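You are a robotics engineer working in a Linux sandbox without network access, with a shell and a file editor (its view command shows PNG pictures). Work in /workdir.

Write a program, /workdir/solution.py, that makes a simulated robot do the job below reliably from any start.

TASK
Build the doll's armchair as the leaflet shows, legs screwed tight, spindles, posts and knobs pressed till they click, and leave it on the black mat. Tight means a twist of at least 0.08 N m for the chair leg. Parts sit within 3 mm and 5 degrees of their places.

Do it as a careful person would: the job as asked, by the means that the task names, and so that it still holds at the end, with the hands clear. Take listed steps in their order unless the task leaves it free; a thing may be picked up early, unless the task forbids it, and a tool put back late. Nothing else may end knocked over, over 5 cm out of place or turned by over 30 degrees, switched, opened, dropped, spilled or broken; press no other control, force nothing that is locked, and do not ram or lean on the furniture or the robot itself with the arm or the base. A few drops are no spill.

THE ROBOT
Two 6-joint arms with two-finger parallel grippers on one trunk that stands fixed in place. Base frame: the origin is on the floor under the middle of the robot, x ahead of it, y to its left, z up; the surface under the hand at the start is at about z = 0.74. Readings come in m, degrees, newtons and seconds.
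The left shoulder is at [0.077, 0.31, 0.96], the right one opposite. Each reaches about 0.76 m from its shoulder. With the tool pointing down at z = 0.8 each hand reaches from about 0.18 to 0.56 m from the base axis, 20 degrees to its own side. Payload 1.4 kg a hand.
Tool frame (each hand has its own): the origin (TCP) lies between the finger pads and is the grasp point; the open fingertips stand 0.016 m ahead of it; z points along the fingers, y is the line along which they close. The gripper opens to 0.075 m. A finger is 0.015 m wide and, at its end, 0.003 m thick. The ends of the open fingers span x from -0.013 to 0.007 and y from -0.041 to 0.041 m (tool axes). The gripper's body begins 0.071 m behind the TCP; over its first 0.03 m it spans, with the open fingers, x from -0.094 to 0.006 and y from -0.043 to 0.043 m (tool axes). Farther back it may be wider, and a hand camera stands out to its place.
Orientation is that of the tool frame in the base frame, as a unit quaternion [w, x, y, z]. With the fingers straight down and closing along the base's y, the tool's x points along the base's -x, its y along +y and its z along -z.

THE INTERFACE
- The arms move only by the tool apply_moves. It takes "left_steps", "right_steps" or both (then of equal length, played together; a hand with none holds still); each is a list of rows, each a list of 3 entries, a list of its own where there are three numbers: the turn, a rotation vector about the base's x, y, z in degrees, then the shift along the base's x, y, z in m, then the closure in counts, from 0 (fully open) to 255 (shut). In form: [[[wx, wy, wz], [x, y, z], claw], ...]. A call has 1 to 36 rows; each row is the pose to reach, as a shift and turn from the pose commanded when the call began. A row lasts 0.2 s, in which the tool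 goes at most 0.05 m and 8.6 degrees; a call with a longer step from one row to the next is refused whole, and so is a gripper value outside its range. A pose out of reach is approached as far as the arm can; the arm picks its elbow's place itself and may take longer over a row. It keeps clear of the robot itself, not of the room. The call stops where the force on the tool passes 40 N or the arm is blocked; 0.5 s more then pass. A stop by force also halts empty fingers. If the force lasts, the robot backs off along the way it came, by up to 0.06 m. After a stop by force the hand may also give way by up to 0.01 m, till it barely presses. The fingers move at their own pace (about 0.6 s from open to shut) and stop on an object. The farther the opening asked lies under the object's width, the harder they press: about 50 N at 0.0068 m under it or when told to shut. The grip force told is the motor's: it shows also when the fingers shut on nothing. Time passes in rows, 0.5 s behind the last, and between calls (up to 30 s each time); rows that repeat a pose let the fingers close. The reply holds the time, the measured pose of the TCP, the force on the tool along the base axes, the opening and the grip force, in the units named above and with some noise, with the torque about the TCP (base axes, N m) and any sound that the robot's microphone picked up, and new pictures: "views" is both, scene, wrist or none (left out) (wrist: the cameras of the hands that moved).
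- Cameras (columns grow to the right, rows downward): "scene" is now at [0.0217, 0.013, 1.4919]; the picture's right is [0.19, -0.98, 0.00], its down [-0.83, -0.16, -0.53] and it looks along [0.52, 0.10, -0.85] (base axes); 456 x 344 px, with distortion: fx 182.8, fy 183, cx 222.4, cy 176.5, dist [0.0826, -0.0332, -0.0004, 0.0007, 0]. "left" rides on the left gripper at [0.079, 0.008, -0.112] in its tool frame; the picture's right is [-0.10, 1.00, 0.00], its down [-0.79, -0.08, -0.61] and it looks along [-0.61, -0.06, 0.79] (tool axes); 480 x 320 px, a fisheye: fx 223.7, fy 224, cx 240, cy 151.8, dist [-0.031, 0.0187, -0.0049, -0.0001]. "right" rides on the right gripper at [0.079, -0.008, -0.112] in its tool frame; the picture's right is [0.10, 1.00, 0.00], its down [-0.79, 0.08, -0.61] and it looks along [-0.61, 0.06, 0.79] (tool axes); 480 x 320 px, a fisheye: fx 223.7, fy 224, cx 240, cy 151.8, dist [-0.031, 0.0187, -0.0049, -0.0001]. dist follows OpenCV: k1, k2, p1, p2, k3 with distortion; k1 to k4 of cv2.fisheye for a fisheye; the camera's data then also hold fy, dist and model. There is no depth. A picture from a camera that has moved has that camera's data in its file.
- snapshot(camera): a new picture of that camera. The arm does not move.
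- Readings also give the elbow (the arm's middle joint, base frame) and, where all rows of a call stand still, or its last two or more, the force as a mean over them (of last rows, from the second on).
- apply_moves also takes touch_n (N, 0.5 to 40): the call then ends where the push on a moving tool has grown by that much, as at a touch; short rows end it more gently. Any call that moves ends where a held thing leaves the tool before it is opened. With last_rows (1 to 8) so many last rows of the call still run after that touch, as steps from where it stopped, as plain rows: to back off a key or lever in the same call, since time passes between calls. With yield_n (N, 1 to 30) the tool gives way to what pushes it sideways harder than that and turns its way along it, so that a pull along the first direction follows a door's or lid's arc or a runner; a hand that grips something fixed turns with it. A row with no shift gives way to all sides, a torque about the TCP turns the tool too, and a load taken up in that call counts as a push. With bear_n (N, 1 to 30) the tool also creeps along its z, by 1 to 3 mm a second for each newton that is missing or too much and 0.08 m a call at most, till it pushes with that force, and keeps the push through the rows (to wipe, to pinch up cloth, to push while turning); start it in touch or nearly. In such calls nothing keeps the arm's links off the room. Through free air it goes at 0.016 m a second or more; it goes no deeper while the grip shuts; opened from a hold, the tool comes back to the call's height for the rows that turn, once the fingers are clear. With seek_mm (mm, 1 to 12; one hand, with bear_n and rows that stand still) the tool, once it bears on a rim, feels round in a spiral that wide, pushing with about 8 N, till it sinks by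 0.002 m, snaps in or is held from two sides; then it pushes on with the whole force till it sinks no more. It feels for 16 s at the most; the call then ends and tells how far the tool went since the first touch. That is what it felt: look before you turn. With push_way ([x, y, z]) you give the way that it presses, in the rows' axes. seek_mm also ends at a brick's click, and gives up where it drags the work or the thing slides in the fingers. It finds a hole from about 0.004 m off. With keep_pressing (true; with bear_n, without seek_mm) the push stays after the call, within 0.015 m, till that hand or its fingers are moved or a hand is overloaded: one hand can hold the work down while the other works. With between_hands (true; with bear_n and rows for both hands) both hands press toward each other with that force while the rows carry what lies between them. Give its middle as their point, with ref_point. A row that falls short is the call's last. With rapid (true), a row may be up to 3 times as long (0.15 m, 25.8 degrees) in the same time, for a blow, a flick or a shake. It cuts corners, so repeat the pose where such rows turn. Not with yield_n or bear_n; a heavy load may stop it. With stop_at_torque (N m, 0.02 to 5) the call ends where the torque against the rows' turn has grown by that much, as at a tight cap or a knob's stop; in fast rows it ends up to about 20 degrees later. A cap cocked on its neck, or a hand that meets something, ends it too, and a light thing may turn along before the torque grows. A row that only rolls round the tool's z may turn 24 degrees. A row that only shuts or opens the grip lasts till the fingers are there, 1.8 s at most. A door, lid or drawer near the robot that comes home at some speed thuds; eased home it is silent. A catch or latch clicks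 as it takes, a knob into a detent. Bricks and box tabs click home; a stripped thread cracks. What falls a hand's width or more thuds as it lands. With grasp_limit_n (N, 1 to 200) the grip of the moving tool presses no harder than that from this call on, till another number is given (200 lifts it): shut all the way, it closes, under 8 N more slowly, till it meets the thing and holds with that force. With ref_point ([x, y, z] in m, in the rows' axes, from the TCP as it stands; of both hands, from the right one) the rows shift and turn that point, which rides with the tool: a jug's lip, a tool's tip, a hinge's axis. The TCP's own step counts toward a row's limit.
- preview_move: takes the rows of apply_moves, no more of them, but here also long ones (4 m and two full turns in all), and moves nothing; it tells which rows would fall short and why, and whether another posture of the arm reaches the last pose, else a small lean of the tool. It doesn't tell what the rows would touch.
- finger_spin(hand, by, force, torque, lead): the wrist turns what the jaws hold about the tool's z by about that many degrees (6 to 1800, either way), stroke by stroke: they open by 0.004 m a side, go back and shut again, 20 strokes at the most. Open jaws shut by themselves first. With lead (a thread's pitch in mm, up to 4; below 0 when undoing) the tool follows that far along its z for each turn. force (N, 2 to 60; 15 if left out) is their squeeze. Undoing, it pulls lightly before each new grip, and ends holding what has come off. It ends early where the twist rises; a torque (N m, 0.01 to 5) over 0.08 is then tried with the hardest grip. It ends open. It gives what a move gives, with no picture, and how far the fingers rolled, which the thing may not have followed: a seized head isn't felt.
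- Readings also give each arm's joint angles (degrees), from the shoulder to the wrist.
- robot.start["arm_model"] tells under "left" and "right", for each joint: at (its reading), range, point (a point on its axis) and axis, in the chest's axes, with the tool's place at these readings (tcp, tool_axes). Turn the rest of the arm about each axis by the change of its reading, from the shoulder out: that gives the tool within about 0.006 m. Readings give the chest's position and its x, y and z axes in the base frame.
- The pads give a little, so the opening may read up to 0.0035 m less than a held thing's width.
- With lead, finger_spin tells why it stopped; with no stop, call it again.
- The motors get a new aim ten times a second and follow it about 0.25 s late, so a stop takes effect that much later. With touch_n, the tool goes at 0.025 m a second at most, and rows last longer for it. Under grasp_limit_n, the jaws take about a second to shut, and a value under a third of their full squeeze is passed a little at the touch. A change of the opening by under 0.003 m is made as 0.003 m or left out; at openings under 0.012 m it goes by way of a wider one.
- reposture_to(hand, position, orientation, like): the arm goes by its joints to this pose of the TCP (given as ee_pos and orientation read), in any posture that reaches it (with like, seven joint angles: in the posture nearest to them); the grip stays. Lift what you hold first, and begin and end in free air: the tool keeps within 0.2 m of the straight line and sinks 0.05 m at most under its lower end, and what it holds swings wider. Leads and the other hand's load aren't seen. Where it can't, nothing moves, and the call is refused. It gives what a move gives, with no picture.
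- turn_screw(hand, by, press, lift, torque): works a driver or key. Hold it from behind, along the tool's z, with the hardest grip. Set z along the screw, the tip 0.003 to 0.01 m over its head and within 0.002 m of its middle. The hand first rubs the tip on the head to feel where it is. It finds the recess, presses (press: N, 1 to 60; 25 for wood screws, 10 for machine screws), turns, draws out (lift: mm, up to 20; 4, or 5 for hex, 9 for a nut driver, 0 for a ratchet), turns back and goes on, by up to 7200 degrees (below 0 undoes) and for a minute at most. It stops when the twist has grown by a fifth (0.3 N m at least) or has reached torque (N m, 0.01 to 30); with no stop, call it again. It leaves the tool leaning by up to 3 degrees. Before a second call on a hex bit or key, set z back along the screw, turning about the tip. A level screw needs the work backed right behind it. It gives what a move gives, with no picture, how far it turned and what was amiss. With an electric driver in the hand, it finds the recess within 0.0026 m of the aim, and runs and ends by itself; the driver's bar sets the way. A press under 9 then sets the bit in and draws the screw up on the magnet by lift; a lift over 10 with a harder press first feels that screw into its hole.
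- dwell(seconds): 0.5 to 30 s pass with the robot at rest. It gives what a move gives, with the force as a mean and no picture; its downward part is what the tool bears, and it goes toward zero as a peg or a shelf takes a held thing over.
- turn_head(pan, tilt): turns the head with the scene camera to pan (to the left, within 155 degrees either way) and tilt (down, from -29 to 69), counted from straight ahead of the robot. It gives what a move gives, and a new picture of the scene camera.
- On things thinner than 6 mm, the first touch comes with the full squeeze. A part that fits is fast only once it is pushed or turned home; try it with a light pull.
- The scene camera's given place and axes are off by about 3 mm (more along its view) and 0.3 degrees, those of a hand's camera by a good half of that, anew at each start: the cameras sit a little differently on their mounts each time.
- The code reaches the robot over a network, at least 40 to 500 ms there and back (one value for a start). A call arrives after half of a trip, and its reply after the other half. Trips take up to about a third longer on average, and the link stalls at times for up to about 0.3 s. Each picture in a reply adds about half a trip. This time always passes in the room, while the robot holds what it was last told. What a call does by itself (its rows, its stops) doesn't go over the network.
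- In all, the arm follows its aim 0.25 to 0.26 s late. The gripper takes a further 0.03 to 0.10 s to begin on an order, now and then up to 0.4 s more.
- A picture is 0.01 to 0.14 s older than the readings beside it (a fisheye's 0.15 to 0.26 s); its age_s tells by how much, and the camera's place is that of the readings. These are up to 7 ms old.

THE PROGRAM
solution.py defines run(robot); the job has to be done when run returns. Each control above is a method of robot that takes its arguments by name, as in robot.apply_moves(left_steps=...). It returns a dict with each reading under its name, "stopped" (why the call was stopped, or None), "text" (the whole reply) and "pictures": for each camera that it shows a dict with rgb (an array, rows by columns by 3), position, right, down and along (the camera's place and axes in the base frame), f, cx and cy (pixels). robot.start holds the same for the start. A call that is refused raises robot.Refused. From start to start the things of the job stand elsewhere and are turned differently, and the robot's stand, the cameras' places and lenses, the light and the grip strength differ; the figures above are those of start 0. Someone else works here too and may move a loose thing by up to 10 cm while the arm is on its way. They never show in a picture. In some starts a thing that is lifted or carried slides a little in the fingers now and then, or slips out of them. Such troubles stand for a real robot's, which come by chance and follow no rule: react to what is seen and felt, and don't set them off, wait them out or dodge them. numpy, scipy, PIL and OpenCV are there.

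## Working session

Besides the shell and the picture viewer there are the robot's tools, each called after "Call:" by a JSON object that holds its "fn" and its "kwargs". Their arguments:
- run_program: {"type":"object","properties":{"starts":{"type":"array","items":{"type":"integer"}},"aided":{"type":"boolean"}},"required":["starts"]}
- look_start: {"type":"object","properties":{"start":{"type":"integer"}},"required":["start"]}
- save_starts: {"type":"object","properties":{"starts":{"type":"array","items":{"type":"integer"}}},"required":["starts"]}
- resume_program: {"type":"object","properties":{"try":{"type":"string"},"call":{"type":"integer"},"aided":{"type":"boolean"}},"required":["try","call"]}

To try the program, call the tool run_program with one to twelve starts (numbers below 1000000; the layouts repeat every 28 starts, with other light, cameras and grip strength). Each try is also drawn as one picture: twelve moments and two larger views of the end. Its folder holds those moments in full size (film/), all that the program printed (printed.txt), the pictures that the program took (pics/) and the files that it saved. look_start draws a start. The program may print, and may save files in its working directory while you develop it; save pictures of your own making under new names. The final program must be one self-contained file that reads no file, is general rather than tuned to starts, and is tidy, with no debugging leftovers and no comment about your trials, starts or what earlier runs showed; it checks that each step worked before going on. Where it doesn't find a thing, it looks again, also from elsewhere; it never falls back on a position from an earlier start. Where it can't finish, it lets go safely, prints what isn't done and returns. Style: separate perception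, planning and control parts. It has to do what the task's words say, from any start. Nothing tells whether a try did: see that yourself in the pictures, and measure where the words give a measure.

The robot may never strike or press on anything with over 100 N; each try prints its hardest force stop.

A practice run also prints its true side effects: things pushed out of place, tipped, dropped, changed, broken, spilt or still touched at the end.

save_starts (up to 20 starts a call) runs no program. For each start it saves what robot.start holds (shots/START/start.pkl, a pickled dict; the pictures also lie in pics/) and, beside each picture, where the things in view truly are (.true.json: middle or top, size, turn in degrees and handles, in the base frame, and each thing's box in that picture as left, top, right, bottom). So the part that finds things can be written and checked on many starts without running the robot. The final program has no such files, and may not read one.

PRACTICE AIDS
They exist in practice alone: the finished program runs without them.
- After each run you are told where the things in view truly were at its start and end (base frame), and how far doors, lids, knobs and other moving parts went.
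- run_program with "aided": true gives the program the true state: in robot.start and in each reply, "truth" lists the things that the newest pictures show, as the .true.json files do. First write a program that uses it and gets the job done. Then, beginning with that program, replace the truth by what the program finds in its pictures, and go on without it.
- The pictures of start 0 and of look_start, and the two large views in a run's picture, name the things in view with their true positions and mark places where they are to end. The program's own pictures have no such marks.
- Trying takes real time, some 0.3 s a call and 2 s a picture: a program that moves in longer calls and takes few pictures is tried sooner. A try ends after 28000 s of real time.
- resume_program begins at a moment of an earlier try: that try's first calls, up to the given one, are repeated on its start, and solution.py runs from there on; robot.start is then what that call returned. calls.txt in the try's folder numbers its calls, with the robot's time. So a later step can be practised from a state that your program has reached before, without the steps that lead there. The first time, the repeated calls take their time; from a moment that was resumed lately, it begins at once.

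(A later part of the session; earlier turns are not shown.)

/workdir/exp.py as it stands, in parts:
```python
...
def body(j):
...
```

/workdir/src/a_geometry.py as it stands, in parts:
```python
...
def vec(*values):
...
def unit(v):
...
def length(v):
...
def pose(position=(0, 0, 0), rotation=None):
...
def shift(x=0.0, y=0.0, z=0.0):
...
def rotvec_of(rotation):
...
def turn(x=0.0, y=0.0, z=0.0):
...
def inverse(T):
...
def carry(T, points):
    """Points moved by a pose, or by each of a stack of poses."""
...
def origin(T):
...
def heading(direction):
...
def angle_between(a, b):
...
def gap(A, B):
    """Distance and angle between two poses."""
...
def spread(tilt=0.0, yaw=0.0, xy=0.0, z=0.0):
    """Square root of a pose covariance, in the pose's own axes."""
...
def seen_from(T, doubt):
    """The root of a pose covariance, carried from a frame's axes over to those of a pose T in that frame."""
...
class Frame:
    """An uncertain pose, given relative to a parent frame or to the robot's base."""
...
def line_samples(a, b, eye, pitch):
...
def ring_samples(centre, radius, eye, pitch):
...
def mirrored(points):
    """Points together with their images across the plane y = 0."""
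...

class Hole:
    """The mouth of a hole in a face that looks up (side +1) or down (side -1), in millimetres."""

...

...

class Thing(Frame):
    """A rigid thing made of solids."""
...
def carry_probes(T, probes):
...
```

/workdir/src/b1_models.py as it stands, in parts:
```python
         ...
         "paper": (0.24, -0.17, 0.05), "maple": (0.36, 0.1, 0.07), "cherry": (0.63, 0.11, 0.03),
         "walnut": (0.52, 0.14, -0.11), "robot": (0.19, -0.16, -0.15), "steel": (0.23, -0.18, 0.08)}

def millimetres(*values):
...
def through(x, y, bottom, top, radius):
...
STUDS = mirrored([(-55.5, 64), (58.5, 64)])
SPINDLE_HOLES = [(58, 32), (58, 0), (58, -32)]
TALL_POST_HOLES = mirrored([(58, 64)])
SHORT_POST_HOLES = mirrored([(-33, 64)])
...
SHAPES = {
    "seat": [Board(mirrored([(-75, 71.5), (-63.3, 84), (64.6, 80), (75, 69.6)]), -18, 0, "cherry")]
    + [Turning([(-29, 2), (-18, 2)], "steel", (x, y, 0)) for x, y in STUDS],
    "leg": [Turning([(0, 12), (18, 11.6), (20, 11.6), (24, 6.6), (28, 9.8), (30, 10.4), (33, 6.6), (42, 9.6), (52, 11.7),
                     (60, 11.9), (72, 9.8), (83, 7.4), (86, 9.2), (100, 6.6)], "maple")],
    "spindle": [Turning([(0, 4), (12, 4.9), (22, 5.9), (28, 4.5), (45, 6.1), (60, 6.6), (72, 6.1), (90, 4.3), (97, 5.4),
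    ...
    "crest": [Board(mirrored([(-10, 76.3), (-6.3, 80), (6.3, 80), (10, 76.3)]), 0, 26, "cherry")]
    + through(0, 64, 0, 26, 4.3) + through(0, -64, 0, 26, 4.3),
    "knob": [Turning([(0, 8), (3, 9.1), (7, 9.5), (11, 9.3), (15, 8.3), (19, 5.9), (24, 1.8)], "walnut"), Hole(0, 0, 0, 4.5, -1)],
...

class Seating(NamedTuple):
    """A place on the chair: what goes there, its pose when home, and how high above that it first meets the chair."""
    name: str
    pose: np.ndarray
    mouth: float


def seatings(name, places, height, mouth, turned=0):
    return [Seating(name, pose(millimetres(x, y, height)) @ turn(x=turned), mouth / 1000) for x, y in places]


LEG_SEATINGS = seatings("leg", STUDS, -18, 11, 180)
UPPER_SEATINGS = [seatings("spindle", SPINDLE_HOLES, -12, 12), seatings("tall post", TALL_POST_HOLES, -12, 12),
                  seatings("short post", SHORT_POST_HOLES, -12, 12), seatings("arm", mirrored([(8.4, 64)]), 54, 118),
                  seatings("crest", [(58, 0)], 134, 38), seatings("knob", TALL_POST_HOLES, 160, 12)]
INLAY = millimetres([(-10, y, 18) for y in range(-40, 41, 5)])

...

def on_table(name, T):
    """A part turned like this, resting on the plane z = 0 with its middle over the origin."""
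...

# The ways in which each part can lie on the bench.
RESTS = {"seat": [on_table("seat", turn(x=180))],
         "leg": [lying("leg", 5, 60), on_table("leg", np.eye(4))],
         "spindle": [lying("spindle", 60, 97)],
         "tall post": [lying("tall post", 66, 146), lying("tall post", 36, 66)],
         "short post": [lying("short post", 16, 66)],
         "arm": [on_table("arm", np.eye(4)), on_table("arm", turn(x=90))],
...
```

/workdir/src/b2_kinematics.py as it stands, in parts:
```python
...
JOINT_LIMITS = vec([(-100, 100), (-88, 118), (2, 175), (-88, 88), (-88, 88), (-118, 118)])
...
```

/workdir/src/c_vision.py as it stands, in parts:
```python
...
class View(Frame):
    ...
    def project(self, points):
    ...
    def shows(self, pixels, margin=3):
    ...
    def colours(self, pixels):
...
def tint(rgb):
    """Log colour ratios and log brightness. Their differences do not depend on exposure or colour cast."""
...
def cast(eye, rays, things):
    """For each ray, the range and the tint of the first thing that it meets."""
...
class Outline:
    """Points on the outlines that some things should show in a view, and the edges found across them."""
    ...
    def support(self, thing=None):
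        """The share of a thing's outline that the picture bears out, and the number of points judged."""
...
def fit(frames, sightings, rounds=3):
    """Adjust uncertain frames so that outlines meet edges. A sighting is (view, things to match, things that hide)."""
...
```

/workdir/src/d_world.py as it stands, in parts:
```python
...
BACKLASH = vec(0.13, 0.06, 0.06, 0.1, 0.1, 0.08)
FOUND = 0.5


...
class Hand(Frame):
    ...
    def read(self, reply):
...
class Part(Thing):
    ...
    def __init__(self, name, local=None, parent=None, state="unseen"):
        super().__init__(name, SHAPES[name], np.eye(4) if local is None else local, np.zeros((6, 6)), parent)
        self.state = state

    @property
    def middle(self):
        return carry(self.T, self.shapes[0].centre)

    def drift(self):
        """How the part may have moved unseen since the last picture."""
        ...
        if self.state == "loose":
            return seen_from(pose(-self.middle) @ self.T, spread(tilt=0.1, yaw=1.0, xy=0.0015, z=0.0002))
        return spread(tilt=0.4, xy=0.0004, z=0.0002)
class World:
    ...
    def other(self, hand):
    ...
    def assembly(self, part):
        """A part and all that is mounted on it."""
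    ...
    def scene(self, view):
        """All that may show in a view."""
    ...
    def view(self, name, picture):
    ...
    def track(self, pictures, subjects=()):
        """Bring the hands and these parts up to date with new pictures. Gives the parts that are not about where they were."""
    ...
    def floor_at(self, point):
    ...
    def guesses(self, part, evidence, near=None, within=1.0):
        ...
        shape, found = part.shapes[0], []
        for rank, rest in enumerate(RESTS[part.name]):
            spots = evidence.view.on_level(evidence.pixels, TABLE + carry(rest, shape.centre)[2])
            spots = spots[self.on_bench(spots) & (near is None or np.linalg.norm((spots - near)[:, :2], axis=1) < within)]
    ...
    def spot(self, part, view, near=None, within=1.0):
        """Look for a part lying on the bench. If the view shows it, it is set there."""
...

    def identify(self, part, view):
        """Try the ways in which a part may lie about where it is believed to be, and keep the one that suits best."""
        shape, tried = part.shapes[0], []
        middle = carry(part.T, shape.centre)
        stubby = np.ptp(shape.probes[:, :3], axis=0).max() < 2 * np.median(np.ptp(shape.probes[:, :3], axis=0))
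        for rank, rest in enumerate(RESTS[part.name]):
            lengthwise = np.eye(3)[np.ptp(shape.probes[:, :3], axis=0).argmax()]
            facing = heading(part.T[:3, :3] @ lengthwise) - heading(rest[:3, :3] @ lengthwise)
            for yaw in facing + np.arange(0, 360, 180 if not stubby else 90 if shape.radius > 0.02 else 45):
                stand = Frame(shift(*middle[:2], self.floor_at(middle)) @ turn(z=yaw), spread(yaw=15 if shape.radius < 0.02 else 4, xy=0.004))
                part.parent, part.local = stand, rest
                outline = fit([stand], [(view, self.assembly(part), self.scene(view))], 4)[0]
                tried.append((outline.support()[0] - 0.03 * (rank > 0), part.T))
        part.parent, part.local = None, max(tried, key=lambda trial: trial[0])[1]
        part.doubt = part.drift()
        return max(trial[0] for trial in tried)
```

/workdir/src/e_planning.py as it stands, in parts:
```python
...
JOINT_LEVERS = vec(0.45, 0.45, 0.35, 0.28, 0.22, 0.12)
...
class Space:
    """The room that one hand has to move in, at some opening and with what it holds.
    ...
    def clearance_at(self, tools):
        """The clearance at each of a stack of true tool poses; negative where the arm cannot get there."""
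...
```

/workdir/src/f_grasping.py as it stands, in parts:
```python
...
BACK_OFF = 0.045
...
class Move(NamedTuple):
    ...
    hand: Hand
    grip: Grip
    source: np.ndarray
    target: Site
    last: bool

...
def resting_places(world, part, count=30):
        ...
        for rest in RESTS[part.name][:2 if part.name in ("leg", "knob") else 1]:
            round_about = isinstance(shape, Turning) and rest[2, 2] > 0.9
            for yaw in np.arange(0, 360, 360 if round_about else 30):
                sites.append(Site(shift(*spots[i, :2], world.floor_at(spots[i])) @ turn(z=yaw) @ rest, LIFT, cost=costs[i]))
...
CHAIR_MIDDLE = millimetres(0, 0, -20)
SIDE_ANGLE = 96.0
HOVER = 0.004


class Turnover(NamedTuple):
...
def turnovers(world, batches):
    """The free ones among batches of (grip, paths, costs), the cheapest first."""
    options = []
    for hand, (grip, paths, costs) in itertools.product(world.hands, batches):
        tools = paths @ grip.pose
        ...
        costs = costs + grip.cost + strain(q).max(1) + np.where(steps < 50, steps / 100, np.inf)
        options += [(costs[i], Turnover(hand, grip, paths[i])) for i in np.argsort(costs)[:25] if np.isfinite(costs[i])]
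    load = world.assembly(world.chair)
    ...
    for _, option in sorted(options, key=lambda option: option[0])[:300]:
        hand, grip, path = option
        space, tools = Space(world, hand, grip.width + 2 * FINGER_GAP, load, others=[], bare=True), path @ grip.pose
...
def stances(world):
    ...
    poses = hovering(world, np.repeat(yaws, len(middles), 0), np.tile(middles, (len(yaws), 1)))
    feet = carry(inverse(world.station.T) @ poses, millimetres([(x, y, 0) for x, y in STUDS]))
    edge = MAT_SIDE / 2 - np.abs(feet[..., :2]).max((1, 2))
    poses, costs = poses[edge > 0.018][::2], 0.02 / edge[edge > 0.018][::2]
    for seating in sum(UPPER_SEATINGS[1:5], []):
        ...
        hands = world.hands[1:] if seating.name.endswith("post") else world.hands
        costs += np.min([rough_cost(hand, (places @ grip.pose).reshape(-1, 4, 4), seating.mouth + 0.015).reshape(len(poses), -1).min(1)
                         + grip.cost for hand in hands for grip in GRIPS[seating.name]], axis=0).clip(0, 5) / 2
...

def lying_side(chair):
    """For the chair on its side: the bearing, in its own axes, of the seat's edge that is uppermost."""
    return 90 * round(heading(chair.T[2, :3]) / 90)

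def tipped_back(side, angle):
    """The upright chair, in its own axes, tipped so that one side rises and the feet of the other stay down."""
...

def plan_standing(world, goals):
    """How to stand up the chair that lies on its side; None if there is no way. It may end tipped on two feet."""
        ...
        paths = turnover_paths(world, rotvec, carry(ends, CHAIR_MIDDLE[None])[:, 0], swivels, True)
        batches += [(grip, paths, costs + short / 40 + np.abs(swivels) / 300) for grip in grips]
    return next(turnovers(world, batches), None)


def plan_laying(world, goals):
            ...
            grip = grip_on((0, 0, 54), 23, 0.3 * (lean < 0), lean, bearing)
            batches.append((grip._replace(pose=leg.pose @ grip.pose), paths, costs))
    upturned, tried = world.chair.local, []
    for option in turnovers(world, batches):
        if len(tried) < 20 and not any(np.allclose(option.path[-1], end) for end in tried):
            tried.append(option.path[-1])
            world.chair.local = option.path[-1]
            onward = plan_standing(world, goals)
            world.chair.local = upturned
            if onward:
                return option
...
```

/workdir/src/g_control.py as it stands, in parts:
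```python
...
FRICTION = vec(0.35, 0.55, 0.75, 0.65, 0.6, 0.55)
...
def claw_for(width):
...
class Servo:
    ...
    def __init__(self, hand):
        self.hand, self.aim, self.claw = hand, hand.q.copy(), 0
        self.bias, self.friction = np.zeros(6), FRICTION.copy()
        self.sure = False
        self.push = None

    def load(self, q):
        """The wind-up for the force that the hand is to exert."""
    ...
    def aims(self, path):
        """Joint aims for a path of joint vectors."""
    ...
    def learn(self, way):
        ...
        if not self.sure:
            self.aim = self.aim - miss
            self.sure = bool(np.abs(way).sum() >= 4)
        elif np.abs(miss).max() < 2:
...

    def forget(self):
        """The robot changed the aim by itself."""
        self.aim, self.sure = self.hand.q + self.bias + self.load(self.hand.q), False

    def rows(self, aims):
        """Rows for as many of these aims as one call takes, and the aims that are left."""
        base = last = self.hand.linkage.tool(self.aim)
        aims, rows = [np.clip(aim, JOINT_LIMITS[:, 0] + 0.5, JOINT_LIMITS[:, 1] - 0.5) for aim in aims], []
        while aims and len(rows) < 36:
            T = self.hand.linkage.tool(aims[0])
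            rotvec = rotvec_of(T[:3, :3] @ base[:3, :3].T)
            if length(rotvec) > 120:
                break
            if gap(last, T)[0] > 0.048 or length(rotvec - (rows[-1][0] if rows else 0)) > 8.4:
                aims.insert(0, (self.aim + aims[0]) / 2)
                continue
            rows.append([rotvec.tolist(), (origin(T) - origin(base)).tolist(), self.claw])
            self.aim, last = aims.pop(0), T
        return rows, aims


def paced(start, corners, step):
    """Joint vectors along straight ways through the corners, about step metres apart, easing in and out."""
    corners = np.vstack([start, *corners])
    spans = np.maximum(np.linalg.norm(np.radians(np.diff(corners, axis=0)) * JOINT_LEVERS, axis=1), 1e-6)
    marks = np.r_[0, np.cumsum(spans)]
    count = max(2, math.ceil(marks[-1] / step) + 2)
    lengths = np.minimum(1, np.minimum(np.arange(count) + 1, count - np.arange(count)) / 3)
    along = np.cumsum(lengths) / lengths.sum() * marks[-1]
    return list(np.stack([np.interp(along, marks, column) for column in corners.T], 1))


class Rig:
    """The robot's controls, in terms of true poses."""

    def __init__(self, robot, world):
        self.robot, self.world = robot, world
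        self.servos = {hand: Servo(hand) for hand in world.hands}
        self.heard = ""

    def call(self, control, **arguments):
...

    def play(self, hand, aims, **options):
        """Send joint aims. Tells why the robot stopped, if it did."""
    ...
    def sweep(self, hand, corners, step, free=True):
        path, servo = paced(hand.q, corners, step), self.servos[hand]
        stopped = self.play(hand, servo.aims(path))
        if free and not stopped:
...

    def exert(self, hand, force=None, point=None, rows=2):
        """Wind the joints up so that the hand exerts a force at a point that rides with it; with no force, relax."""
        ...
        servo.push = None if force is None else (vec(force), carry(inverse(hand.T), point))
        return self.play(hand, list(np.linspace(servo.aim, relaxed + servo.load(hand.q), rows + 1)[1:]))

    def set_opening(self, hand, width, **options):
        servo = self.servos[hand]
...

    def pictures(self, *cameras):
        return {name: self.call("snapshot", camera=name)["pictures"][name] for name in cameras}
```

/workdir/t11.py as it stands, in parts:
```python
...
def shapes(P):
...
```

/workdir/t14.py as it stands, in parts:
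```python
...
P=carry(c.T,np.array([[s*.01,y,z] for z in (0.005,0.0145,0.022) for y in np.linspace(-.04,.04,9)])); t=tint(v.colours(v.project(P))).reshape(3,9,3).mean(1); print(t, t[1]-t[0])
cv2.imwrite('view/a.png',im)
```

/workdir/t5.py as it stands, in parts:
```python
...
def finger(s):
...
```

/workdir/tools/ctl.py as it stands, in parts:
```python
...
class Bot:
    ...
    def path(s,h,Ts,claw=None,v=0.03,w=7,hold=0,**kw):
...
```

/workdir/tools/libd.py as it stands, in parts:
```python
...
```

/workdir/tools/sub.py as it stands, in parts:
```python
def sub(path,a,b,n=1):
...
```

View /workdir/runs/011_start17/film.png

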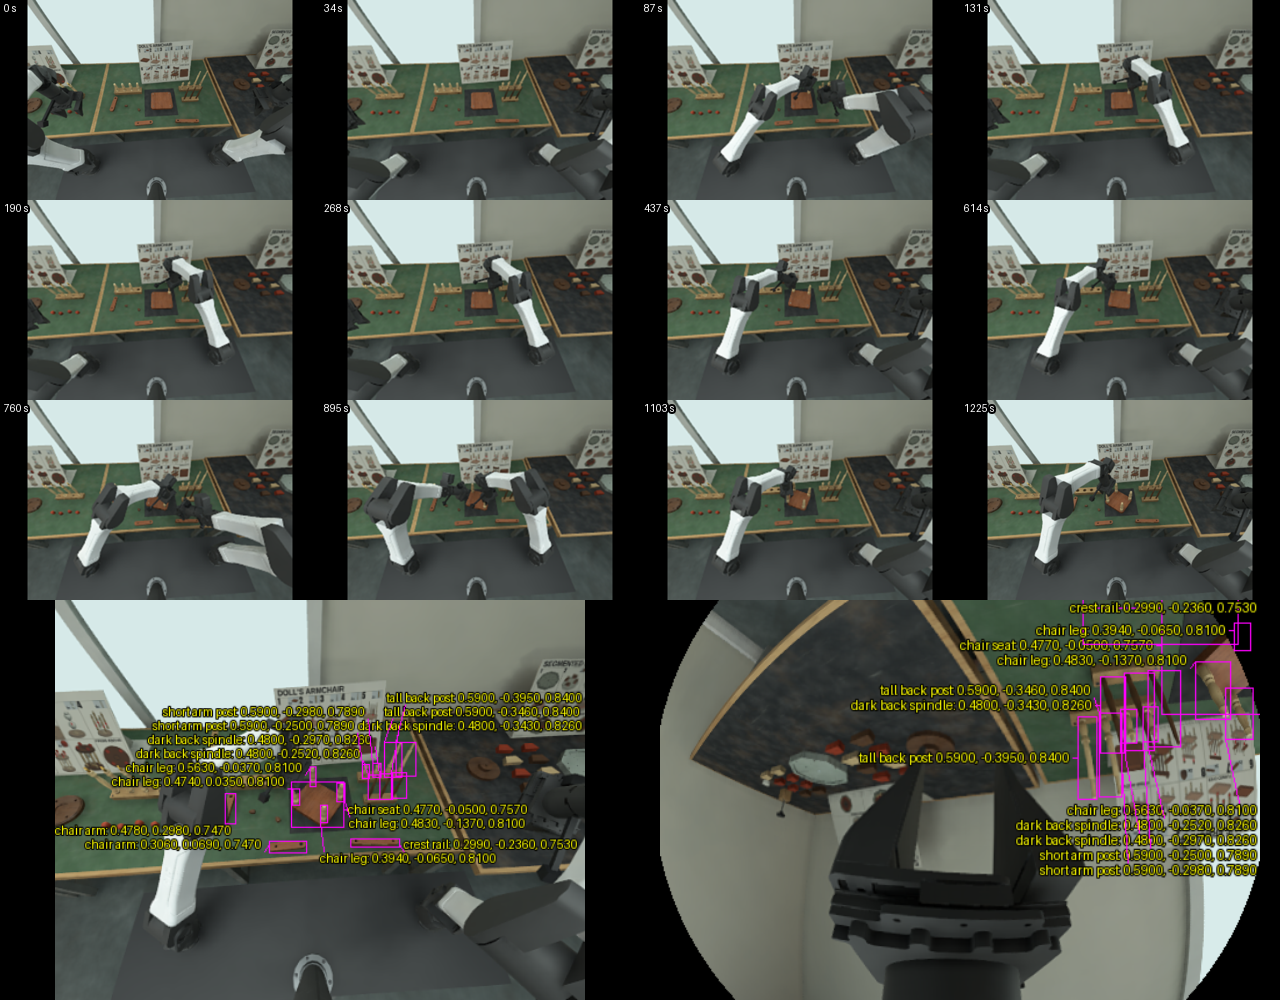

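```bash
cd /workdir && cat > t19.py <<'EOF'
exec(open('tools/libd.py').read())
for run in sys.argv[1:]:
    log=pickle.load(open(f'runs/{run}/log.pkl','rb')); tot=0; prev=None; out=[]
    cks=[int(os.path.basename(f)[:4]) for f in sorted(glob.glob(f'runs/{run}/ck/*.pkl'))]
    for n,c,kw,r,s in log:
        if prev is not None:
            for h in ('left','right'):
                if h+'_steps' in kw and 0.018<r[h+'_gripper_width']<0.024 and 0.018<prev[h+'_gripper_width']<0.024 and r[h+'_ee_pos'][2]<0.828 and prev[h+'_ee_pos'][2]<0.828:
                    tot+=rotvec_of(hand_pose(r,h)[:3,:3]@hand_pose(prev,h)[:3,:3].T)[2] if length(rotvec_of(hand_pose(r,h)[:3,:3]@hand_pose(prev,h)[:3,:3].T))>0 else 0
        if n in cks: out.append((round(tot),round(r['time_s']))); tot=0
        prev=r
    print(run,out)
EOF
python3 t19.py 011_start3 011_start11 011_start17; grep -h "heard\|stopped" runs/011_*/printed.txt | cut -c1-200 | head; for s in 3 11 17; do grep -o "| seat [0-9.]* r\[[^]]*\]" runs/011_start$s/printed.txt | awk '{print $3}' | sort -n | head -3 | tr '\n' ' '; grep -o "| leg [0-9.]* " runs/011_start$s/printed.txt | awk '{print $3}' | sort -n | head -8 | tr '\n' ' '; echo; done; ls runs/011_start11/look | tail -2
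```

```text
011_start3 [(0, 42), (-1109, 309), (-1085, 524)]
011_start11 [(0, 54), (-1099, 312), (-1087, 560), (-1088, 816)]
011_start17 [(0, 47), (-1097, 330), (-1088, 733), (-1099, 979), (-1098, 1224)]
0.68 0.70 0.70 0.64 0.68 0.70 0.71 0.71 0.71 0.72 0.73 
0.69 0.69 0.71 0.50 0.50 0.60 0.61 0.63 0.63 0.63 0.64 
0.74 0.74 0.75 0.70 0.71 0.72 0.73 0.75 0.75 0.78 0.78 
0436.jpg
0436.pkl
```

View /workdir/runs/011_start11/look/0436.jpg

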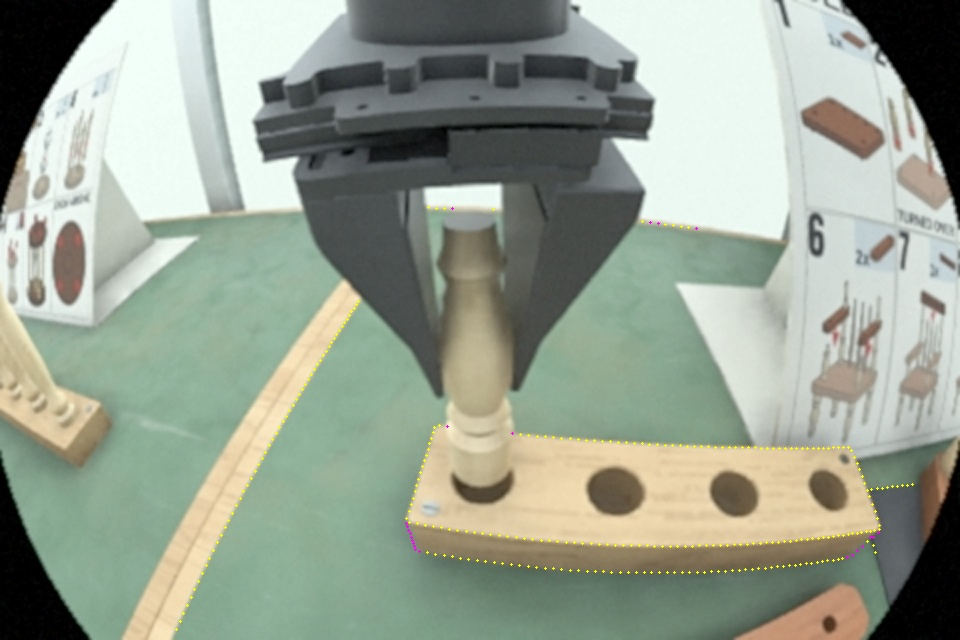

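```bash
cd /workdir && cat > /tmp/e3.py <<'EOF'
exec(open('tools/sub.py').read())
# ---------------- control: queued rows, pace
between('src/g_control.py','    def forget(self):','class Rig:','''    def forget(self):
        """The robot changed the aim by itself."""
        self.aim = self.sent = self.hand.q + self.bias + self.load(self.hand.q)
        self.queue, self.sure = [], False

    def enqueue(self, aims):
        self.queue += [(np.clip(aim, JOINT_LIMITS[:, 0] + 0.5, JOINT_LIMITS[:, 1] - 0.5), self.claw) for aim in aims]
        self.aim = self.queue[-1][0]

    def rows(self):
        """Rows for as much of the queue as one call takes."""
        base = last = self.hand.linkage.tool(self.sent)
        rows = []
        while self.queue and len(rows) < 36:
            aim, claw = self.queue[0]
            T = self.hand.linkage.tool(aim)
            rotvec = rotvec_of(T[:3, :3] @ base[:3, :3].T)
            if length(rotvec) > 150:
                break
            if gap(last, T)[0] > 0.048 or length(rotvec - (rows[-1][0] if rows else 0)) > 8.4:
                self.queue.insert(0, ((self.sent + aim) / 2, claw))
                continue
            rows.append([rotvec.tolist(), (origin(T) - origin(base)).tolist(), claw])
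            self.sent, last = self.queue.pop(0)[0], T
        return rows


def paced(hand, corners, step):
    """Joint vectors along straight ways through the corners, about step metres or a row's turn apart, easing in and out."""
    corners = np.vstack([hand.q, *corners])
    tools = hand.linkage.tool(corners)
    spans = np.maximum(np.linalg.norm(np.radians(np.diff(corners, axis=0)) * JOINT_LEVERS, axis=1) / step,
                       [gap(*pair)[1] / 7.3 + 1e-6 for pair in zip(tools, tools[1:])])
    marks = np.r_[0, np.cumsum(spans)]
    count = math.ceil(marks[-1]) + 2
    lengths = np.minimum(1, np.minimum(np.arange(count) + 1, count - np.arange(count)) / 3)
    along = np.cumsum(lengths) / lengths.sum() * marks[-1]
    return list(np.stack([np.interp(along, marks, column) for column in corners.T], 1))


''')
sub('src/g_control.py','''        self.hand, self.aim, self.claw = hand, hand.q.copy(), 0
        self.bias, self.friction = np.zeros(6), FRICTION.copy()
        self.sure = False
        self.push = None
''','''        self.hand, self.claw, self.push = hand, 0, None
        self.bias, self.friction = np.zeros(6), FRICTION.copy()
        self.forget()
''')
sub('src/g_control.py','            self.aim = self.aim - miss\n','            self.aim = self.sent = self.aim - miss\n')
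between('src/g_control.py','    def play(self','        stopped = self.play(hand, servo.aims(path))','''    def play(self, hand, aims, later=False):
        """Send joint aims, now or along with the next ones. Tells why the robot stopped, if it did."""
        servo = self.servos[hand]
        servo.enqueue(aims)
        while servo.queue and not later:
            reply = self.call("apply_moves", **{hand.side + "_steps": servo.rows()})
            if reply["stopped"]:
                servo.forget()
                return reply["stopped"]
        return None

    def sweep(self, hand, corners, step, free=True):
        path, servo = paced(hand, corners, step), self.servos[hand]
''')
sub('src/g_control.py','point=None, rows=2):','point=None, rows=2, later=False):')
sub('src/g_control.py','rows + 1)[1:]))','rows + 1)[1:]), later)')
between('src/g_control.py','    def set_opening','    def pictures','''    def set_opening(self, hand, width, later=False):
        servo = self.servos[hand]
        servo.claw = claw_for(width)
        return self.play(hand, [servo.aim] * 2, later)

''')
# ---------------- models
sub('src/b1_models.py','''for x, y in STUDS],
''','''for x, y in STUDS]
    + [Hole(x, y, 0, 4.3, 1) for x, y in SPINDLE_HOLES] + [Hole(x, y, 0, 5.3, 1) for x, y in TALL_POST_HOLES + SHORT_POST_HOLES],
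''')
between('src/b1_models.py','class Seating','INLAY','''class Seating(NamedTuple):
    """A place on the chair: what goes there, its pose when home, and the heights above that at which it may catch on a rim."""
    name: str
    pose: np.ndarray
    mouths: np.ndarray


def seatings(name, places, height, *mouths, turned=0):
    return [Seating(name, pose(millimetres(x, y, height)) @ turn(x=turned), millimetres(mouths)) for x, y in places]


LEG_SEATINGS = seatings("leg", STUDS, -18, 11, turned=180)
UPPER_SEATINGS = [seatings("spindle", SPINDLE_HOLES, -12, 12), seatings("tall post", TALL_POST_HOLES, -12, 12),
                  seatings("short post", SHORT_POST_HOLES, -12, 12), seatings("arm", mirrored([(8.4, 64)]), 54, 118, 80, 16),
                  seatings("crest", [(58, 0)], 134, 38, 10), seatings("knob", TALL_POST_HOLES, 160, 12)]
''')
sub('src/f_grasping.py','seating.mouth + 0.015','seating.mouths[0] + 0.015')
sub('src/f_grasping.py','''    grip: Grip
    path: np.ndarray
''','''    grip: Grip
    path: np.ndarray
    tipped: float = 0.0
''')
sub('src/f_grasping.py','''(grip, paths, costs), the cheapest''','''(grip, paths, costs, tilt at the end), the cheapest''')
sub('src/f_grasping.py','for hand, (grip, paths, costs) in','for hand, (grip, paths, costs, tipped) in')
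sub('src/f_grasping.py','Turnover(hand, grip, paths[i]))','Turnover(hand, grip, paths[i], tipped))')
sub('src/f_grasping.py','hand, grip, path = option','hand, grip, path, _ = option')
sub('src/f_grasping.py','paths, costs + short / 40 + np.abs(swivels) / 300) for','paths, costs + short / 40 + np.abs(swivels) / 300, short) for')
sub('src/f_grasping.py','@ grip.pose), paths, costs))','@ grip.pose), paths, costs, 0))')
sub('src/f_grasping.py','''    return next(turnovers(world, batches), None)
''','''    for option in turnovers(world, batches):
        tool = lowering(option.path[-1], option.path[-1] @ option.grip.pose, side, option.tipped)[1][-1]
        space = Space(world, option.hand, FORK_OPENING, world.assembly(world.chair), others=[], bare=True)
        if space.clearance_at(np.array([tool, tool @ shift(z=-BACK_OFF)])).min() > 0.006:
            return option
    return None
''')
sub('src/f_grasping.py','''def plan_standing''','''def lowering(chair, tool, side, tipped):
    """The chair's pose on its four feet, and the tool's way there while the raised edge of the seat rests on one finger."""
    poses = chair @ inverse(tipped_back(side, tipped)) @ np.array([tipped_back(side, angle) for angle in np.linspace(tipped, 0, 4)])
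    edge = carry(poses, turn(z=side)[:3, 0][None] * 0.08 + (0, 0, -0.018))[:, 0]
    return poses[-1], [pose(point - edge[0]) @ tool for point in edge]


def plan_standing''')
sub('src/f_grasping.py','HOVER = 0.004\n','HOVER = 0.01\nFORK_OPENING = 0.036\n')
# ---------------- vision / world
sub('src/d_world.py','FOUND = 0.5\n','FOUND = 0.45\n')
sub('src/d_world.py','''        self.state = state

''','''        self.state = state
        self.turned, self.tight = 0.0, False

''')
sub('src/d_world.py','''    def drift(self):''','''    def doubt_on_bench(self, **sizes):
        return seen_from(pose(-self.middle) @ self.T, spread(**sizes))

    def drift(self):''')
sub('src/d_world.py','return seen_from(pose(-self.middle) @ self.T, spread(tilt=0.1, yaw=1.0, xy=0.0015, z=0.0002))','return self.doubt_on_bench(tilt=0.1, yaw=1.0, xy=0.0015, z=0.0002)')
EOF
python3 /tmp/e3.py; ls runs/005* runs/006_start3 runs/007* 2>/dev/null | head -30; ls runs
```

```text
runs/005_start0:
calls.txt
film
film.png
log.pkl
pics
printed.txt
solution.py

runs/006_start3:
calls.txt
ck
film
film.png
log.pkl
look
pics
printed.txt
solution.py

runs/007_start3:
calls.txt
film
film.png
log.pkl
look
pics
printed.txt
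solution.py
002_start1
004_start0
005_start0
006_start0
006_start14
006_start3
006_start9
007_start3
008_start3
009_start3
010_start3
011_start11
011_start17
011_start3
```

```bash
cd /workdir && cat > t20.py <<'EOF'
exec(open('tools/libd.py').read())
# closest views of loose parts in all looks
import collections
best=collections.defaultdict(list)
for f in sorted(glob.glob('runs/011*/look/*.pkl')+glob.glob('runs/00[67]*/look/*.pkl')):
    try: w,pics,subj=look(f)
    except Exception as e: continue
    for n,p in pics.items():
        if n=='scene': continue
        v=w.view(n,p)
        for i,part in enumerate(w.parts[1:6]):
            if part.state=='unseen': continue
            c=carry(part.T,SHAPES[part.name][0].centre)
            if v.shows(v.project(c[None]),25)[0]:
                d=length(c-v.position); r=cast(v.position,unit(c-v.position)[None],[t for h in w.hands for t in h.things if t.name!='camera'])[0][0]
                if r>d: best[f.split('/')[1].split('_')[1],i+1,part.name].append((round(d,3),f,n))
for k in sorted(best): print(k,len(best[k]),[(d,f[5:8]+f[-8:-4],n[0]) for d,f,n in sorted(best[k])[:3]])
pickle.dump(dict(best),open('/tmp/best.pkl','wb'))
EOF
python3 t20.py
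```

```text
Traceback (most recent call last):
  File "/workdir/t20.py", line 15, in <module>
    d=length(c-v.position); r=cast(v.position,unit(c-v.position)[None],[t for h in w.hands for t in h.things if t.name!='camera'])[0][0]
                                                                                                    ^^^^^^^^
AttributeError: 'Hand' object has no attribute 'things'
```

```bash
cd /workdir && sed -i "s/+glob.glob('runs\/00\[67\]\*\/look\/\*.pkl')//" t20.py && python3 t20.py; ls runs/006_start*/look runs/007_start3/look | tr '\n' ' '
```

```text
('start11', 1, 'arm') 53 [(0.205, '0110163', 'l'), (0.21, '0110169', 'l'), (0.229, '0110161', 'l')]
('start11', 2, 'arm') 19 [(0.479, '0110198', 'l'), (0.479, '0110207', 'l'), (0.48, '0110189', 'l')]
('start11', 3, 'crest') 29 [(0.423, '0110113', 'l'), (0.426, '0110149', 'l'), (0.441, '0110115', 'l')]
('start11', 4, 'knob') 35 [(0.279, '0110298', 'l'), (0.28, '0110294', 'l'), (0.296, '0110292', 'l')]
('start11', 5, 'knob') 39 [(0.451, '0110276', 'l'), (0.454, '0110240', 'l'), (0.466, '0110198', 'l')]
('start17', 1, 'arm') 17 [(0.244, '0110576', 'l'), (0.254, '0110489', 'r'), (0.254, '0110492', 'r')]
('start17', 2, 'arm') 49 [(0.297, '0110353', 'l'), (0.304, '0110350', 'l'), (0.332, '0110153', 'r')]
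('start17', 3, 'crest') 45 [(0.332, '0110596', 'l'), (0.335, '0110560', 'l'), (0.347, '0110594', 'l')]
('start17', 4, 'knob') 42 [(0.184, '0110578', 'l'), (0.187, '0110594', 'l'), (0.19, '0110558', 'l')]
('start17', 5, 'knob') 55 [(0.227, '0110410', 'r'), (0.227, '0110420', 'r'), (0.227, '0110456', 'r')]
('start3', 1, 'arm') 62 [(0.454, '0110235', 'l'), (0.455, '0110255', 'l'), (0.455, '0110265', 'l')]
('start3', 2, 'arm') 64 [(0.257, '0110205', 'l'), (0.28, '0110203', 'l'), (0.337, '0110352', 'r')]
('start3', 3, 'crest') 20 [(0.369, '0110177', 'r'), (0.373, '0110147', 'r'), (0.387, '0110179', 'r')]
('start3', 4, 'knob') 36 [(0.275, '0110216', 'r'), (0.275, '0110219', 'r'), (0.286, '0110232', 'r')]
('start3', 5, 'knob') 69 [(0.232, '0110205', 'l'), (0.234, '0110212', 'l'), (0.258, '0110203', 'l')]
runs/006_start0/look: 0009.jpg 0009.pkl 0015.jpg 0015.pkl 0017.jpg 0017.pkl 0020.jpg 0020.pkl 0022.jpg 0022.pkl 0024.jpg 0024.pkl 0031.jpg 0031.pkl 0037.jpg 0037.pkl 0039.jpg 0039.pkl 0045.jpg 0045.pkl  runs/006_start14/look: 0009.jpg 0009.pkl 0012.jpg 0012.pkl 0014.jpg 0014.pkl 0020.jpg 0020.pkl 0022.jpg 0022.pkl 0024.jpg 0024.pkl 0026.jpg 0026.pkl 0028.jpg 0028.pkl 0035.jpg 0035.pkl 0041.jpg 0041.pkl 0043.jpg 0043.pkl 0044.jpg 0044.pkl  runs/006_start3/look: 0009.jpg 0009.pkl 0011.jpg 0011.pkl 0013.jpg 0013.pkl 0019.jpg 0019.pkl 0021.jpg 0021.pkl 0023.jpg 0023.pkl 0025.jpg 0025.pkl 0032.jpg 0032.pkl 0035.jpg 0035.pkl 0037.jpg 0037.pkl 0043.jpg 0043.pkl 0045.jpg 0045.pkl  runs/006_start9/look: 0009.jpg 0009.pkl 0011.jpg 0011.pkl 0013.jpg 0013.pkl 0019.jpg 0019.pkl 0026.jpg 0026.pkl 0029.jpg 0029.pkl 0031.jpg 0031.pkl 0037.jpg 0037.pkl  runs/007_start3/look: 0048.jpg 0048.pkl 0154.jpg 0154.pkl 0156.jpg 0156.pkl 0158.jpg 0158.pkl 0160.jpg 0160.pkl 0162.jpg 0162.pkl 0164.jpg 0164.pkl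 0166.jpg 0166.pkl 0168.jpg 0168.pkl 0170.jpg 0170.pkl 0172.jpg 0172.pkl 0174.jpg 0174.pkl 0176.jpg 0176.pkl 0178.jpg 0178.pkl 0180.jpg 0180.pkl 0182.jpg 0182.pkl 0184.jpg 0184.pkl 0186.jpg 0186.pkl 0188.jpg 0188.pkl 0190.jpg 0190.pkl 0192.jpg 0192.pkl 0194.jpg 0194.pkl 0196.jpg 0196.pkl 0198.jpg 0198.pkl 0200.jpg 0200.pkl 
```

```bash
cd /workdir && cat >> tools/libd.py <<'EOF'
def oldlook(f):
    w,pics,subj=look(f)
    for p in w.parts:
        p.shapes=SHAPES[p.name]
        if not hasattr(p,'turned'): p.turned,p.tight=0,False
    for h in w.hands: h.things=h.body(h,h.q,h.width)
    return w,pics,subj
def crop(v,c,half=0.03,size=160):
    d=unit(c-v.position); ex=unit(np.cross(d,vec(0,0,1))); ey=np.cross(ex,d); g=np.linspace(-half,half,size)
    P=c+g[None,:,None]*ex-g[:,None,None]*ey
    im=cv2.remap(v.rgb,v.project(P).astype(np.float32),None,cv2.INTER_CUBIC)
    return np.ascontiguousarray((255*(np.clip(im[...,::-1],0,255)/255.)**0.7).astype(np.uint8))
def sheet(ims,n,path):
    ims=list(ims)+[0*ims[0]]*(-len(ims)%n); cv2.imwrite(path,np.vstack([np.hstack(ims[i:i+n]) for i in range(0,len(ims),n)]))
EOF
cat > t20.py <<'EOF'
exec(open('tools/libd.py').read())
import collections
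best=collections.defaultdict(list)
for f in sorted(glob.glob('runs/006*/look/*.pkl'))+sorted(glob.glob('runs/011*/look/*.pkl'))[::3]:
    w,pics,subj=oldlook(f); w.track(pics,[])
    for n,p in pics.items():
        if n=='scene': continue
        v=w.view(n,p)
        for i,part in enumerate(w.parts[1:6]):
            if part.state=='unseen': continue
            c=part.middle
            if v.shows(v.project(c[None]),25)[0]:
                d=length(c-v.position); r=cast(v.position,unit(c-v.position)[None],[t for h in w.hands for t in h.things if t.name!='camera'])[0][0]
                if r>d and d<0.3: best[f.split('/')[1],i+1,part.name].append((round(d,3),f,n,crop(v,c,0.025 if part.name=='knob' else 0.09)))
ims=[];L=[]
for k in sorted(best,key=lambda k:k[2]):
    if k[2]=='arm': continue
    for d,f,n,im in sorted(best[k],key=lambda t:t[0])[:3]:
        cv2.putText(im,f'{len(L)} {k[0][:3]}s{k[0][9:]} {d}',(2,12),0,0.4,(0,255,255)); ims.append(im); L.append((f,n,k[1]))
sheet(ims,8,'view/a.png'); pickle.dump(L,open('/tmp/L.pkl','wb'))
EOF
python3 t20.py
```

```text
(no output)
```

View /workdir/view/a.png

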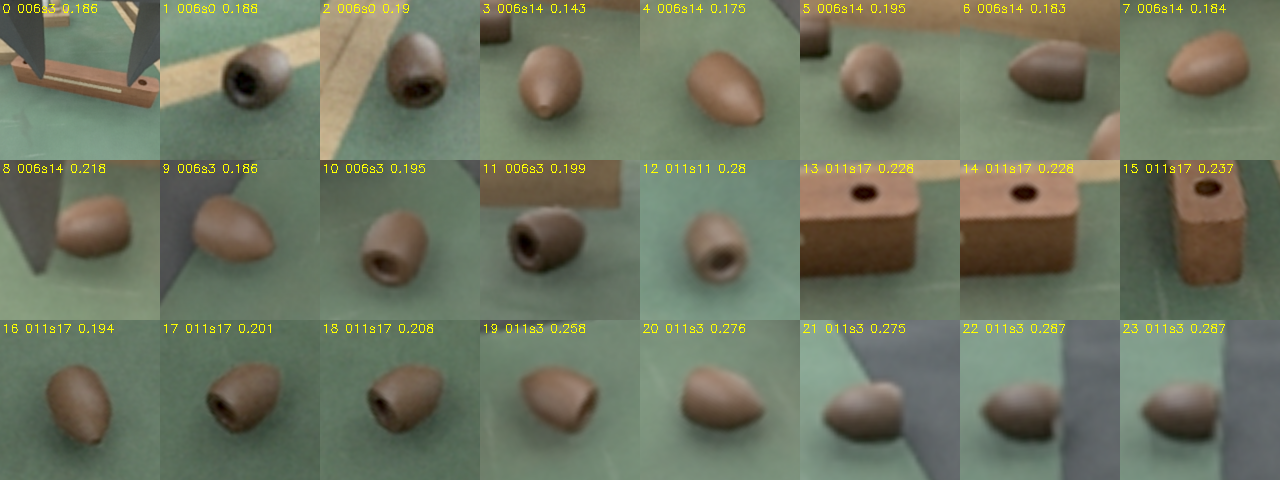

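```bash
cd /workdir && cat > /tmp/e4.py <<'EOF'
exec(open('tools/sub.py').read())
between('src/a_geometry.py','class Hole:','class Thing','''class Mark:
    """A flat patch on a face, in millimetres. It shows only from the side that its normal points to."""

    probes = np.zeros((0, 4))

    def __init__(self, centre, normal, radius, material):
        self.normal, self.radius, self.material = vec(normal), radius / 1000, material
        self.centre = (centre + 0.02 * self.normal) / 1000

    def range_along(self, eye, rays):
        ranges = (self.centre - eye) @ self.normal / np.minimum(rays @ self.normal, -1e-9)
        return np.where(self.covers(eye + rays * ranges[:, None] - self.centre) & (ranges > 0), ranges, np.inf)

    def outline(self, eye, pitch):
        return self.rim(eye, pitch) if unit(eye - self.centre) @ self.normal > 0.25 else []


class Hole(Mark):
    """The mouth of a hole in a face that looks up (side +1) or down (side -1)."""

    def __init__(self, x, y, z, radius, side):
        super().__init__((x, y, z), (0, 0, side), radius, "hole")

    def covers(self, offsets):
        return np.linalg.norm(offsets, axis=1) < self.radius

    def rim(self, eye, pitch):
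        return [ring_samples(self.centre, self.radius, eye, pitch)]


class Inlay(Mark):
    """A level strip on a face that looks along -x."""

    def __init__(self, x, z, width, height):
        super().__init__((x, 0, z), (-1, 0, 0), math.hypot(width, height) / 2, "gold")
        self.half = vec(1, width, height) / 2000

    def covers(self, offsets):
        return (np.abs(offsets) < self.half).all(1)

    def rim(self, eye, pitch):
        return [line_samples(*self.centre + self.half * [(0, -1, side), (0, 1, side)], eye, pitch) for side in (1, -1)]


''')
sub('src/b1_models.py','through(0, -64, 0, 26, 4.3),','through(0, -64, 0, 26, 4.3) + [Inlay(-10, 18, 90, 6)],')
between('src/b1_models.py','INLAY =','\n\ndef lying','')
sub('src/b1_models.py','"steel": (0.23, -0.18, 0.08)}','"steel": (0.23, -0.18, 0.08),\n         "gold": (0.42, 0.12, 0.06)}')
between('src/d_world.py','    def identify',None,'''    def identify(self, part, view):
        """Try the ways in which a part may lie about where it is believed to be, and keep the one that suits best.

        Gives the share of its outline that is found then.
        """
        shape, tried, middle = part.shapes[0], [], part.middle
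        sizes = np.ptp(shape.probes[:, :3], axis=0)
        lengthwise = np.eye(3)[sizes.argmax()]
        step, doubt = (180, 4) if sizes.max() > 2 * np.median(sizes) else (90, 4) if shape.radius > 0.02 else (30, 10)
        facing = heading(part.T[:3, :3] @ lengthwise)
        for rank, rest in enumerate(self.rests(part)):
            for yaw in facing - heading(rest[:3, :3] @ lengthwise) + np.arange(0, 360, 360 if upright_turning(part, rest) else step):
                stand = Frame(shift(*middle[:2], self.floor_at(middle)) @ turn(z=yaw), spread(yaw=doubt, xy=0.004))
                part.parent, part.local = stand, rest
                share, count = fit([stand], [(view, self.assembly(part), self.scene(view))], 4)[0].support()
                tried.append(((share - 0.5 - 0.03 * (rank > 0)) * count, share, part.T))
        self.tried = tried
        _, share, part.local = max(tried, key=lambda trial: trial[0])
        part.parent = None
        part.doubt = part.drift()
        return share

    def rests(self, part):
        """The ways in which a part can lie; the chair has more of them once it has its legs."""
        mounted = self.assembly(part)
        if len(mounted) < 5:
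            return RESTS[part.name]
        balls = np.vstack([carry_probes(inverse(part.T) @ other.T, other.probes) for other in mounted])
        attitudes = [np.eye(4)] + [turn(x=180), *[turn(x=SIDE_ANGLE) @ turn(z=yaw) for yaw in range(0, 360, 90)]] * (len(mounted) == 5)
        return [resting(balls, part.shapes[0].centre, T) for T in attitudes]


def upright_turning(part, T):
    return isinstance(part.shapes[0], Turning) and abs(T[2, 2]) > 0.9
''')
sub('src/d_world.py','enumerate(RESTS[part.name]):\n            spots','enumerate(self.rests(part)):\n            spots')
between('src/b1_models.py','def on_table','# The ways','''def resting(balls, middle, T):
    """Something made of balls and turned like this, resting on the plane z = 0 with its middle over the origin."""
    balls = carry_probes(T, balls)
    return shift(*-carry(T, middle)[:2], -(balls[:, 2] - balls[:, 3]).min()) @ T


def on_table(name, T):
    return resting(SHAPES[name][0].probes, SHAPES[name][0].centre, T)


''')
sub('src/b1_models.py','# The ways in which each part can lie on the bench.\n','# The ways in which each part can lie on the bench, and how far the chair has turned over when it lies on its side.\nSIDE_ANGLE = 96.0\n')
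sub('src/f_grasping.py','SIDE_ANGLE = 96.0\n','')
sub('src/f_grasping.py','''            round_about = isinstance(shape, Turning) and rest[2, 2] > 0.9
            for yaw in np.arange(0, 360, 360 if round_about else 30):''','''            for yaw in np.arange(0, 360, 360 if upright_turning(part, rest) else 30):''')
EOF
python3 /tmp/e4.py; cat > t21.py <<'EOF'
exec(open('tools/libd.py').read())
L=pickle.load(open('/tmp/L.pkl','rb')); ims=[]
for k,(f,n,i) in enumerate(L):
    w,pics,subj=oldlook(f); w.track(pics,[]); v=w.view(n,pics[n]); p=w.parts[i]; t=time.time()
    c0=p.middle; p.state='unseen'; ok=w.spot(p,v,c0,0.04)
    if not ok: print(k,'not spotted'); p.state='loose'; ims.append(crop(v,c0,0.025)); continue
    T=sorted(w.tried,key=lambda t:-t[0]); ax=2 if p.name=='knob' else 0
    alt=next(t for t in T if angle_between(t[2][:3,ax],T[0][2][:3,ax])>50 or p.name=='crest' and t[2][2,2]<0.5)
    print(k,p.name,'best %.1f %.2f alt %.1f %.2f ang %.0f'%(T[0][0],T[0][1],alt[0],alt[1],angle_between(alt[2][:3,ax],T[0][2][:3,ax])),'yaw %.0f'%heading(p.T[:3,ax]),'t %.1f'%(time.time()-t))
    half=0.025 if p.name=='knob' else 0.09; c=p.middle; im=crop(v,c,half); o=Outline(v,[p],w.scene(v))
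    d=unit(c-v.position); ex=unit(np.cross(d,vec(0,0,1))); ey=np.cross(ex,d); r=o.points-v.position; r=r*(length(c-v.position)/(r@d))[:,None]+v.position-c
    for x,y in zip(r@ex,r@ey): cv2.circle(im,(int(80+x/half*80),int(80-y/half*80)),1,(0,255,255),-1)
    ims.append(im)
    if p.name=='crest':
        for z in (8,18): print(tint(v.colours(v.project(carry(p.T,millimetres([(-10,y,z) for y in range(-30,31,10)]))))).mean(0))
sheet(ims,8,'view/a.png')
EOF
python3 t21.py
```

```text
0 crest best 23.8 0.60 alt 14.5 0.58 ang 180 yaw -21 t 0.8
[0.3979 0.4129 1.0129]
[0.1514 0.2725 1.149 ]
1 not spotted
2 knob best 15.2 0.81 alt 9.6 0.78 ang 179 yaw 24 t 0.5
3 knob best 11.6 0.82 alt 4.5 0.59 ang 179 yaw -170 t 0.5
4 knob best 17.5 0.97 alt 1.6 0.54 ang 151 yaw -171 t 0.5
5 knob best 7.8 0.89 alt 4.7 0.62 ang 159 yaw -156 t 0.5
6 knob best -8.8 0.04 alt -12.9 0.08 ang 61 yaw -148 t 0.5
7 knob best 16.5 0.97 alt 3.5 0.60 ang 145 yaw 114 t 0.5
8 knob best 12.5 1.00 alt 3.5 0.67 ang 150 yaw 110 t 0.5
9 knob best 15.9 0.95 alt 2.3 0.56 ang 143 yaw 175 t 0.5
10 knob best 13.9 0.91 alt 11.8 0.74 ang 174 yaw 144 t 0.5
11 knob best 13.0 0.76 alt 6.2 0.68 ang 171 yaw -40 t 0.5
12 knob best 11.0 0.96 alt 8.8 0.78 ang 179 yaw 67 t 0.5
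13 knob best 4.0 0.64 alt -1.5 0.45 ang 153 yaw -104 t 0.5
14 knob best 1.9 0.57 alt -1.7 0.44 ang 157 yaw -112 t 0.5
15 knob best 3.7 0.63 alt 2.8 0.60 ang 160 yaw -179 t 0.6
16 knob best 15.1 0.94 alt 4.3 0.67 ang 90 yaw 32 t 0.6
17 knob best 18.1 0.89 alt 3.7 0.61 ang 158 yaw 34 t 0.5
18 knob best 16.2 0.87 alt 5.6 0.67 ang 167 yaw 35 t 0.5
19 knob best 13.8 0.88 alt 4.3 0.66 ang 167 yaw -47 t 0.5
20 knob best 11.8 0.99 alt 2.7 0.61 ang 131 yaw -51 t 0.5
21 knob best 10.3 0.91 alt 5.8 0.73 ang 129 yaw 171 t 0.4
22 knob best 5.5 0.73 alt 4.4 0.68 ang 118 yaw -171 t 0.5
23 knob best 9.8 0.88 alt 6.6 0.76 ang 140 yaw 169 t 0.4
```

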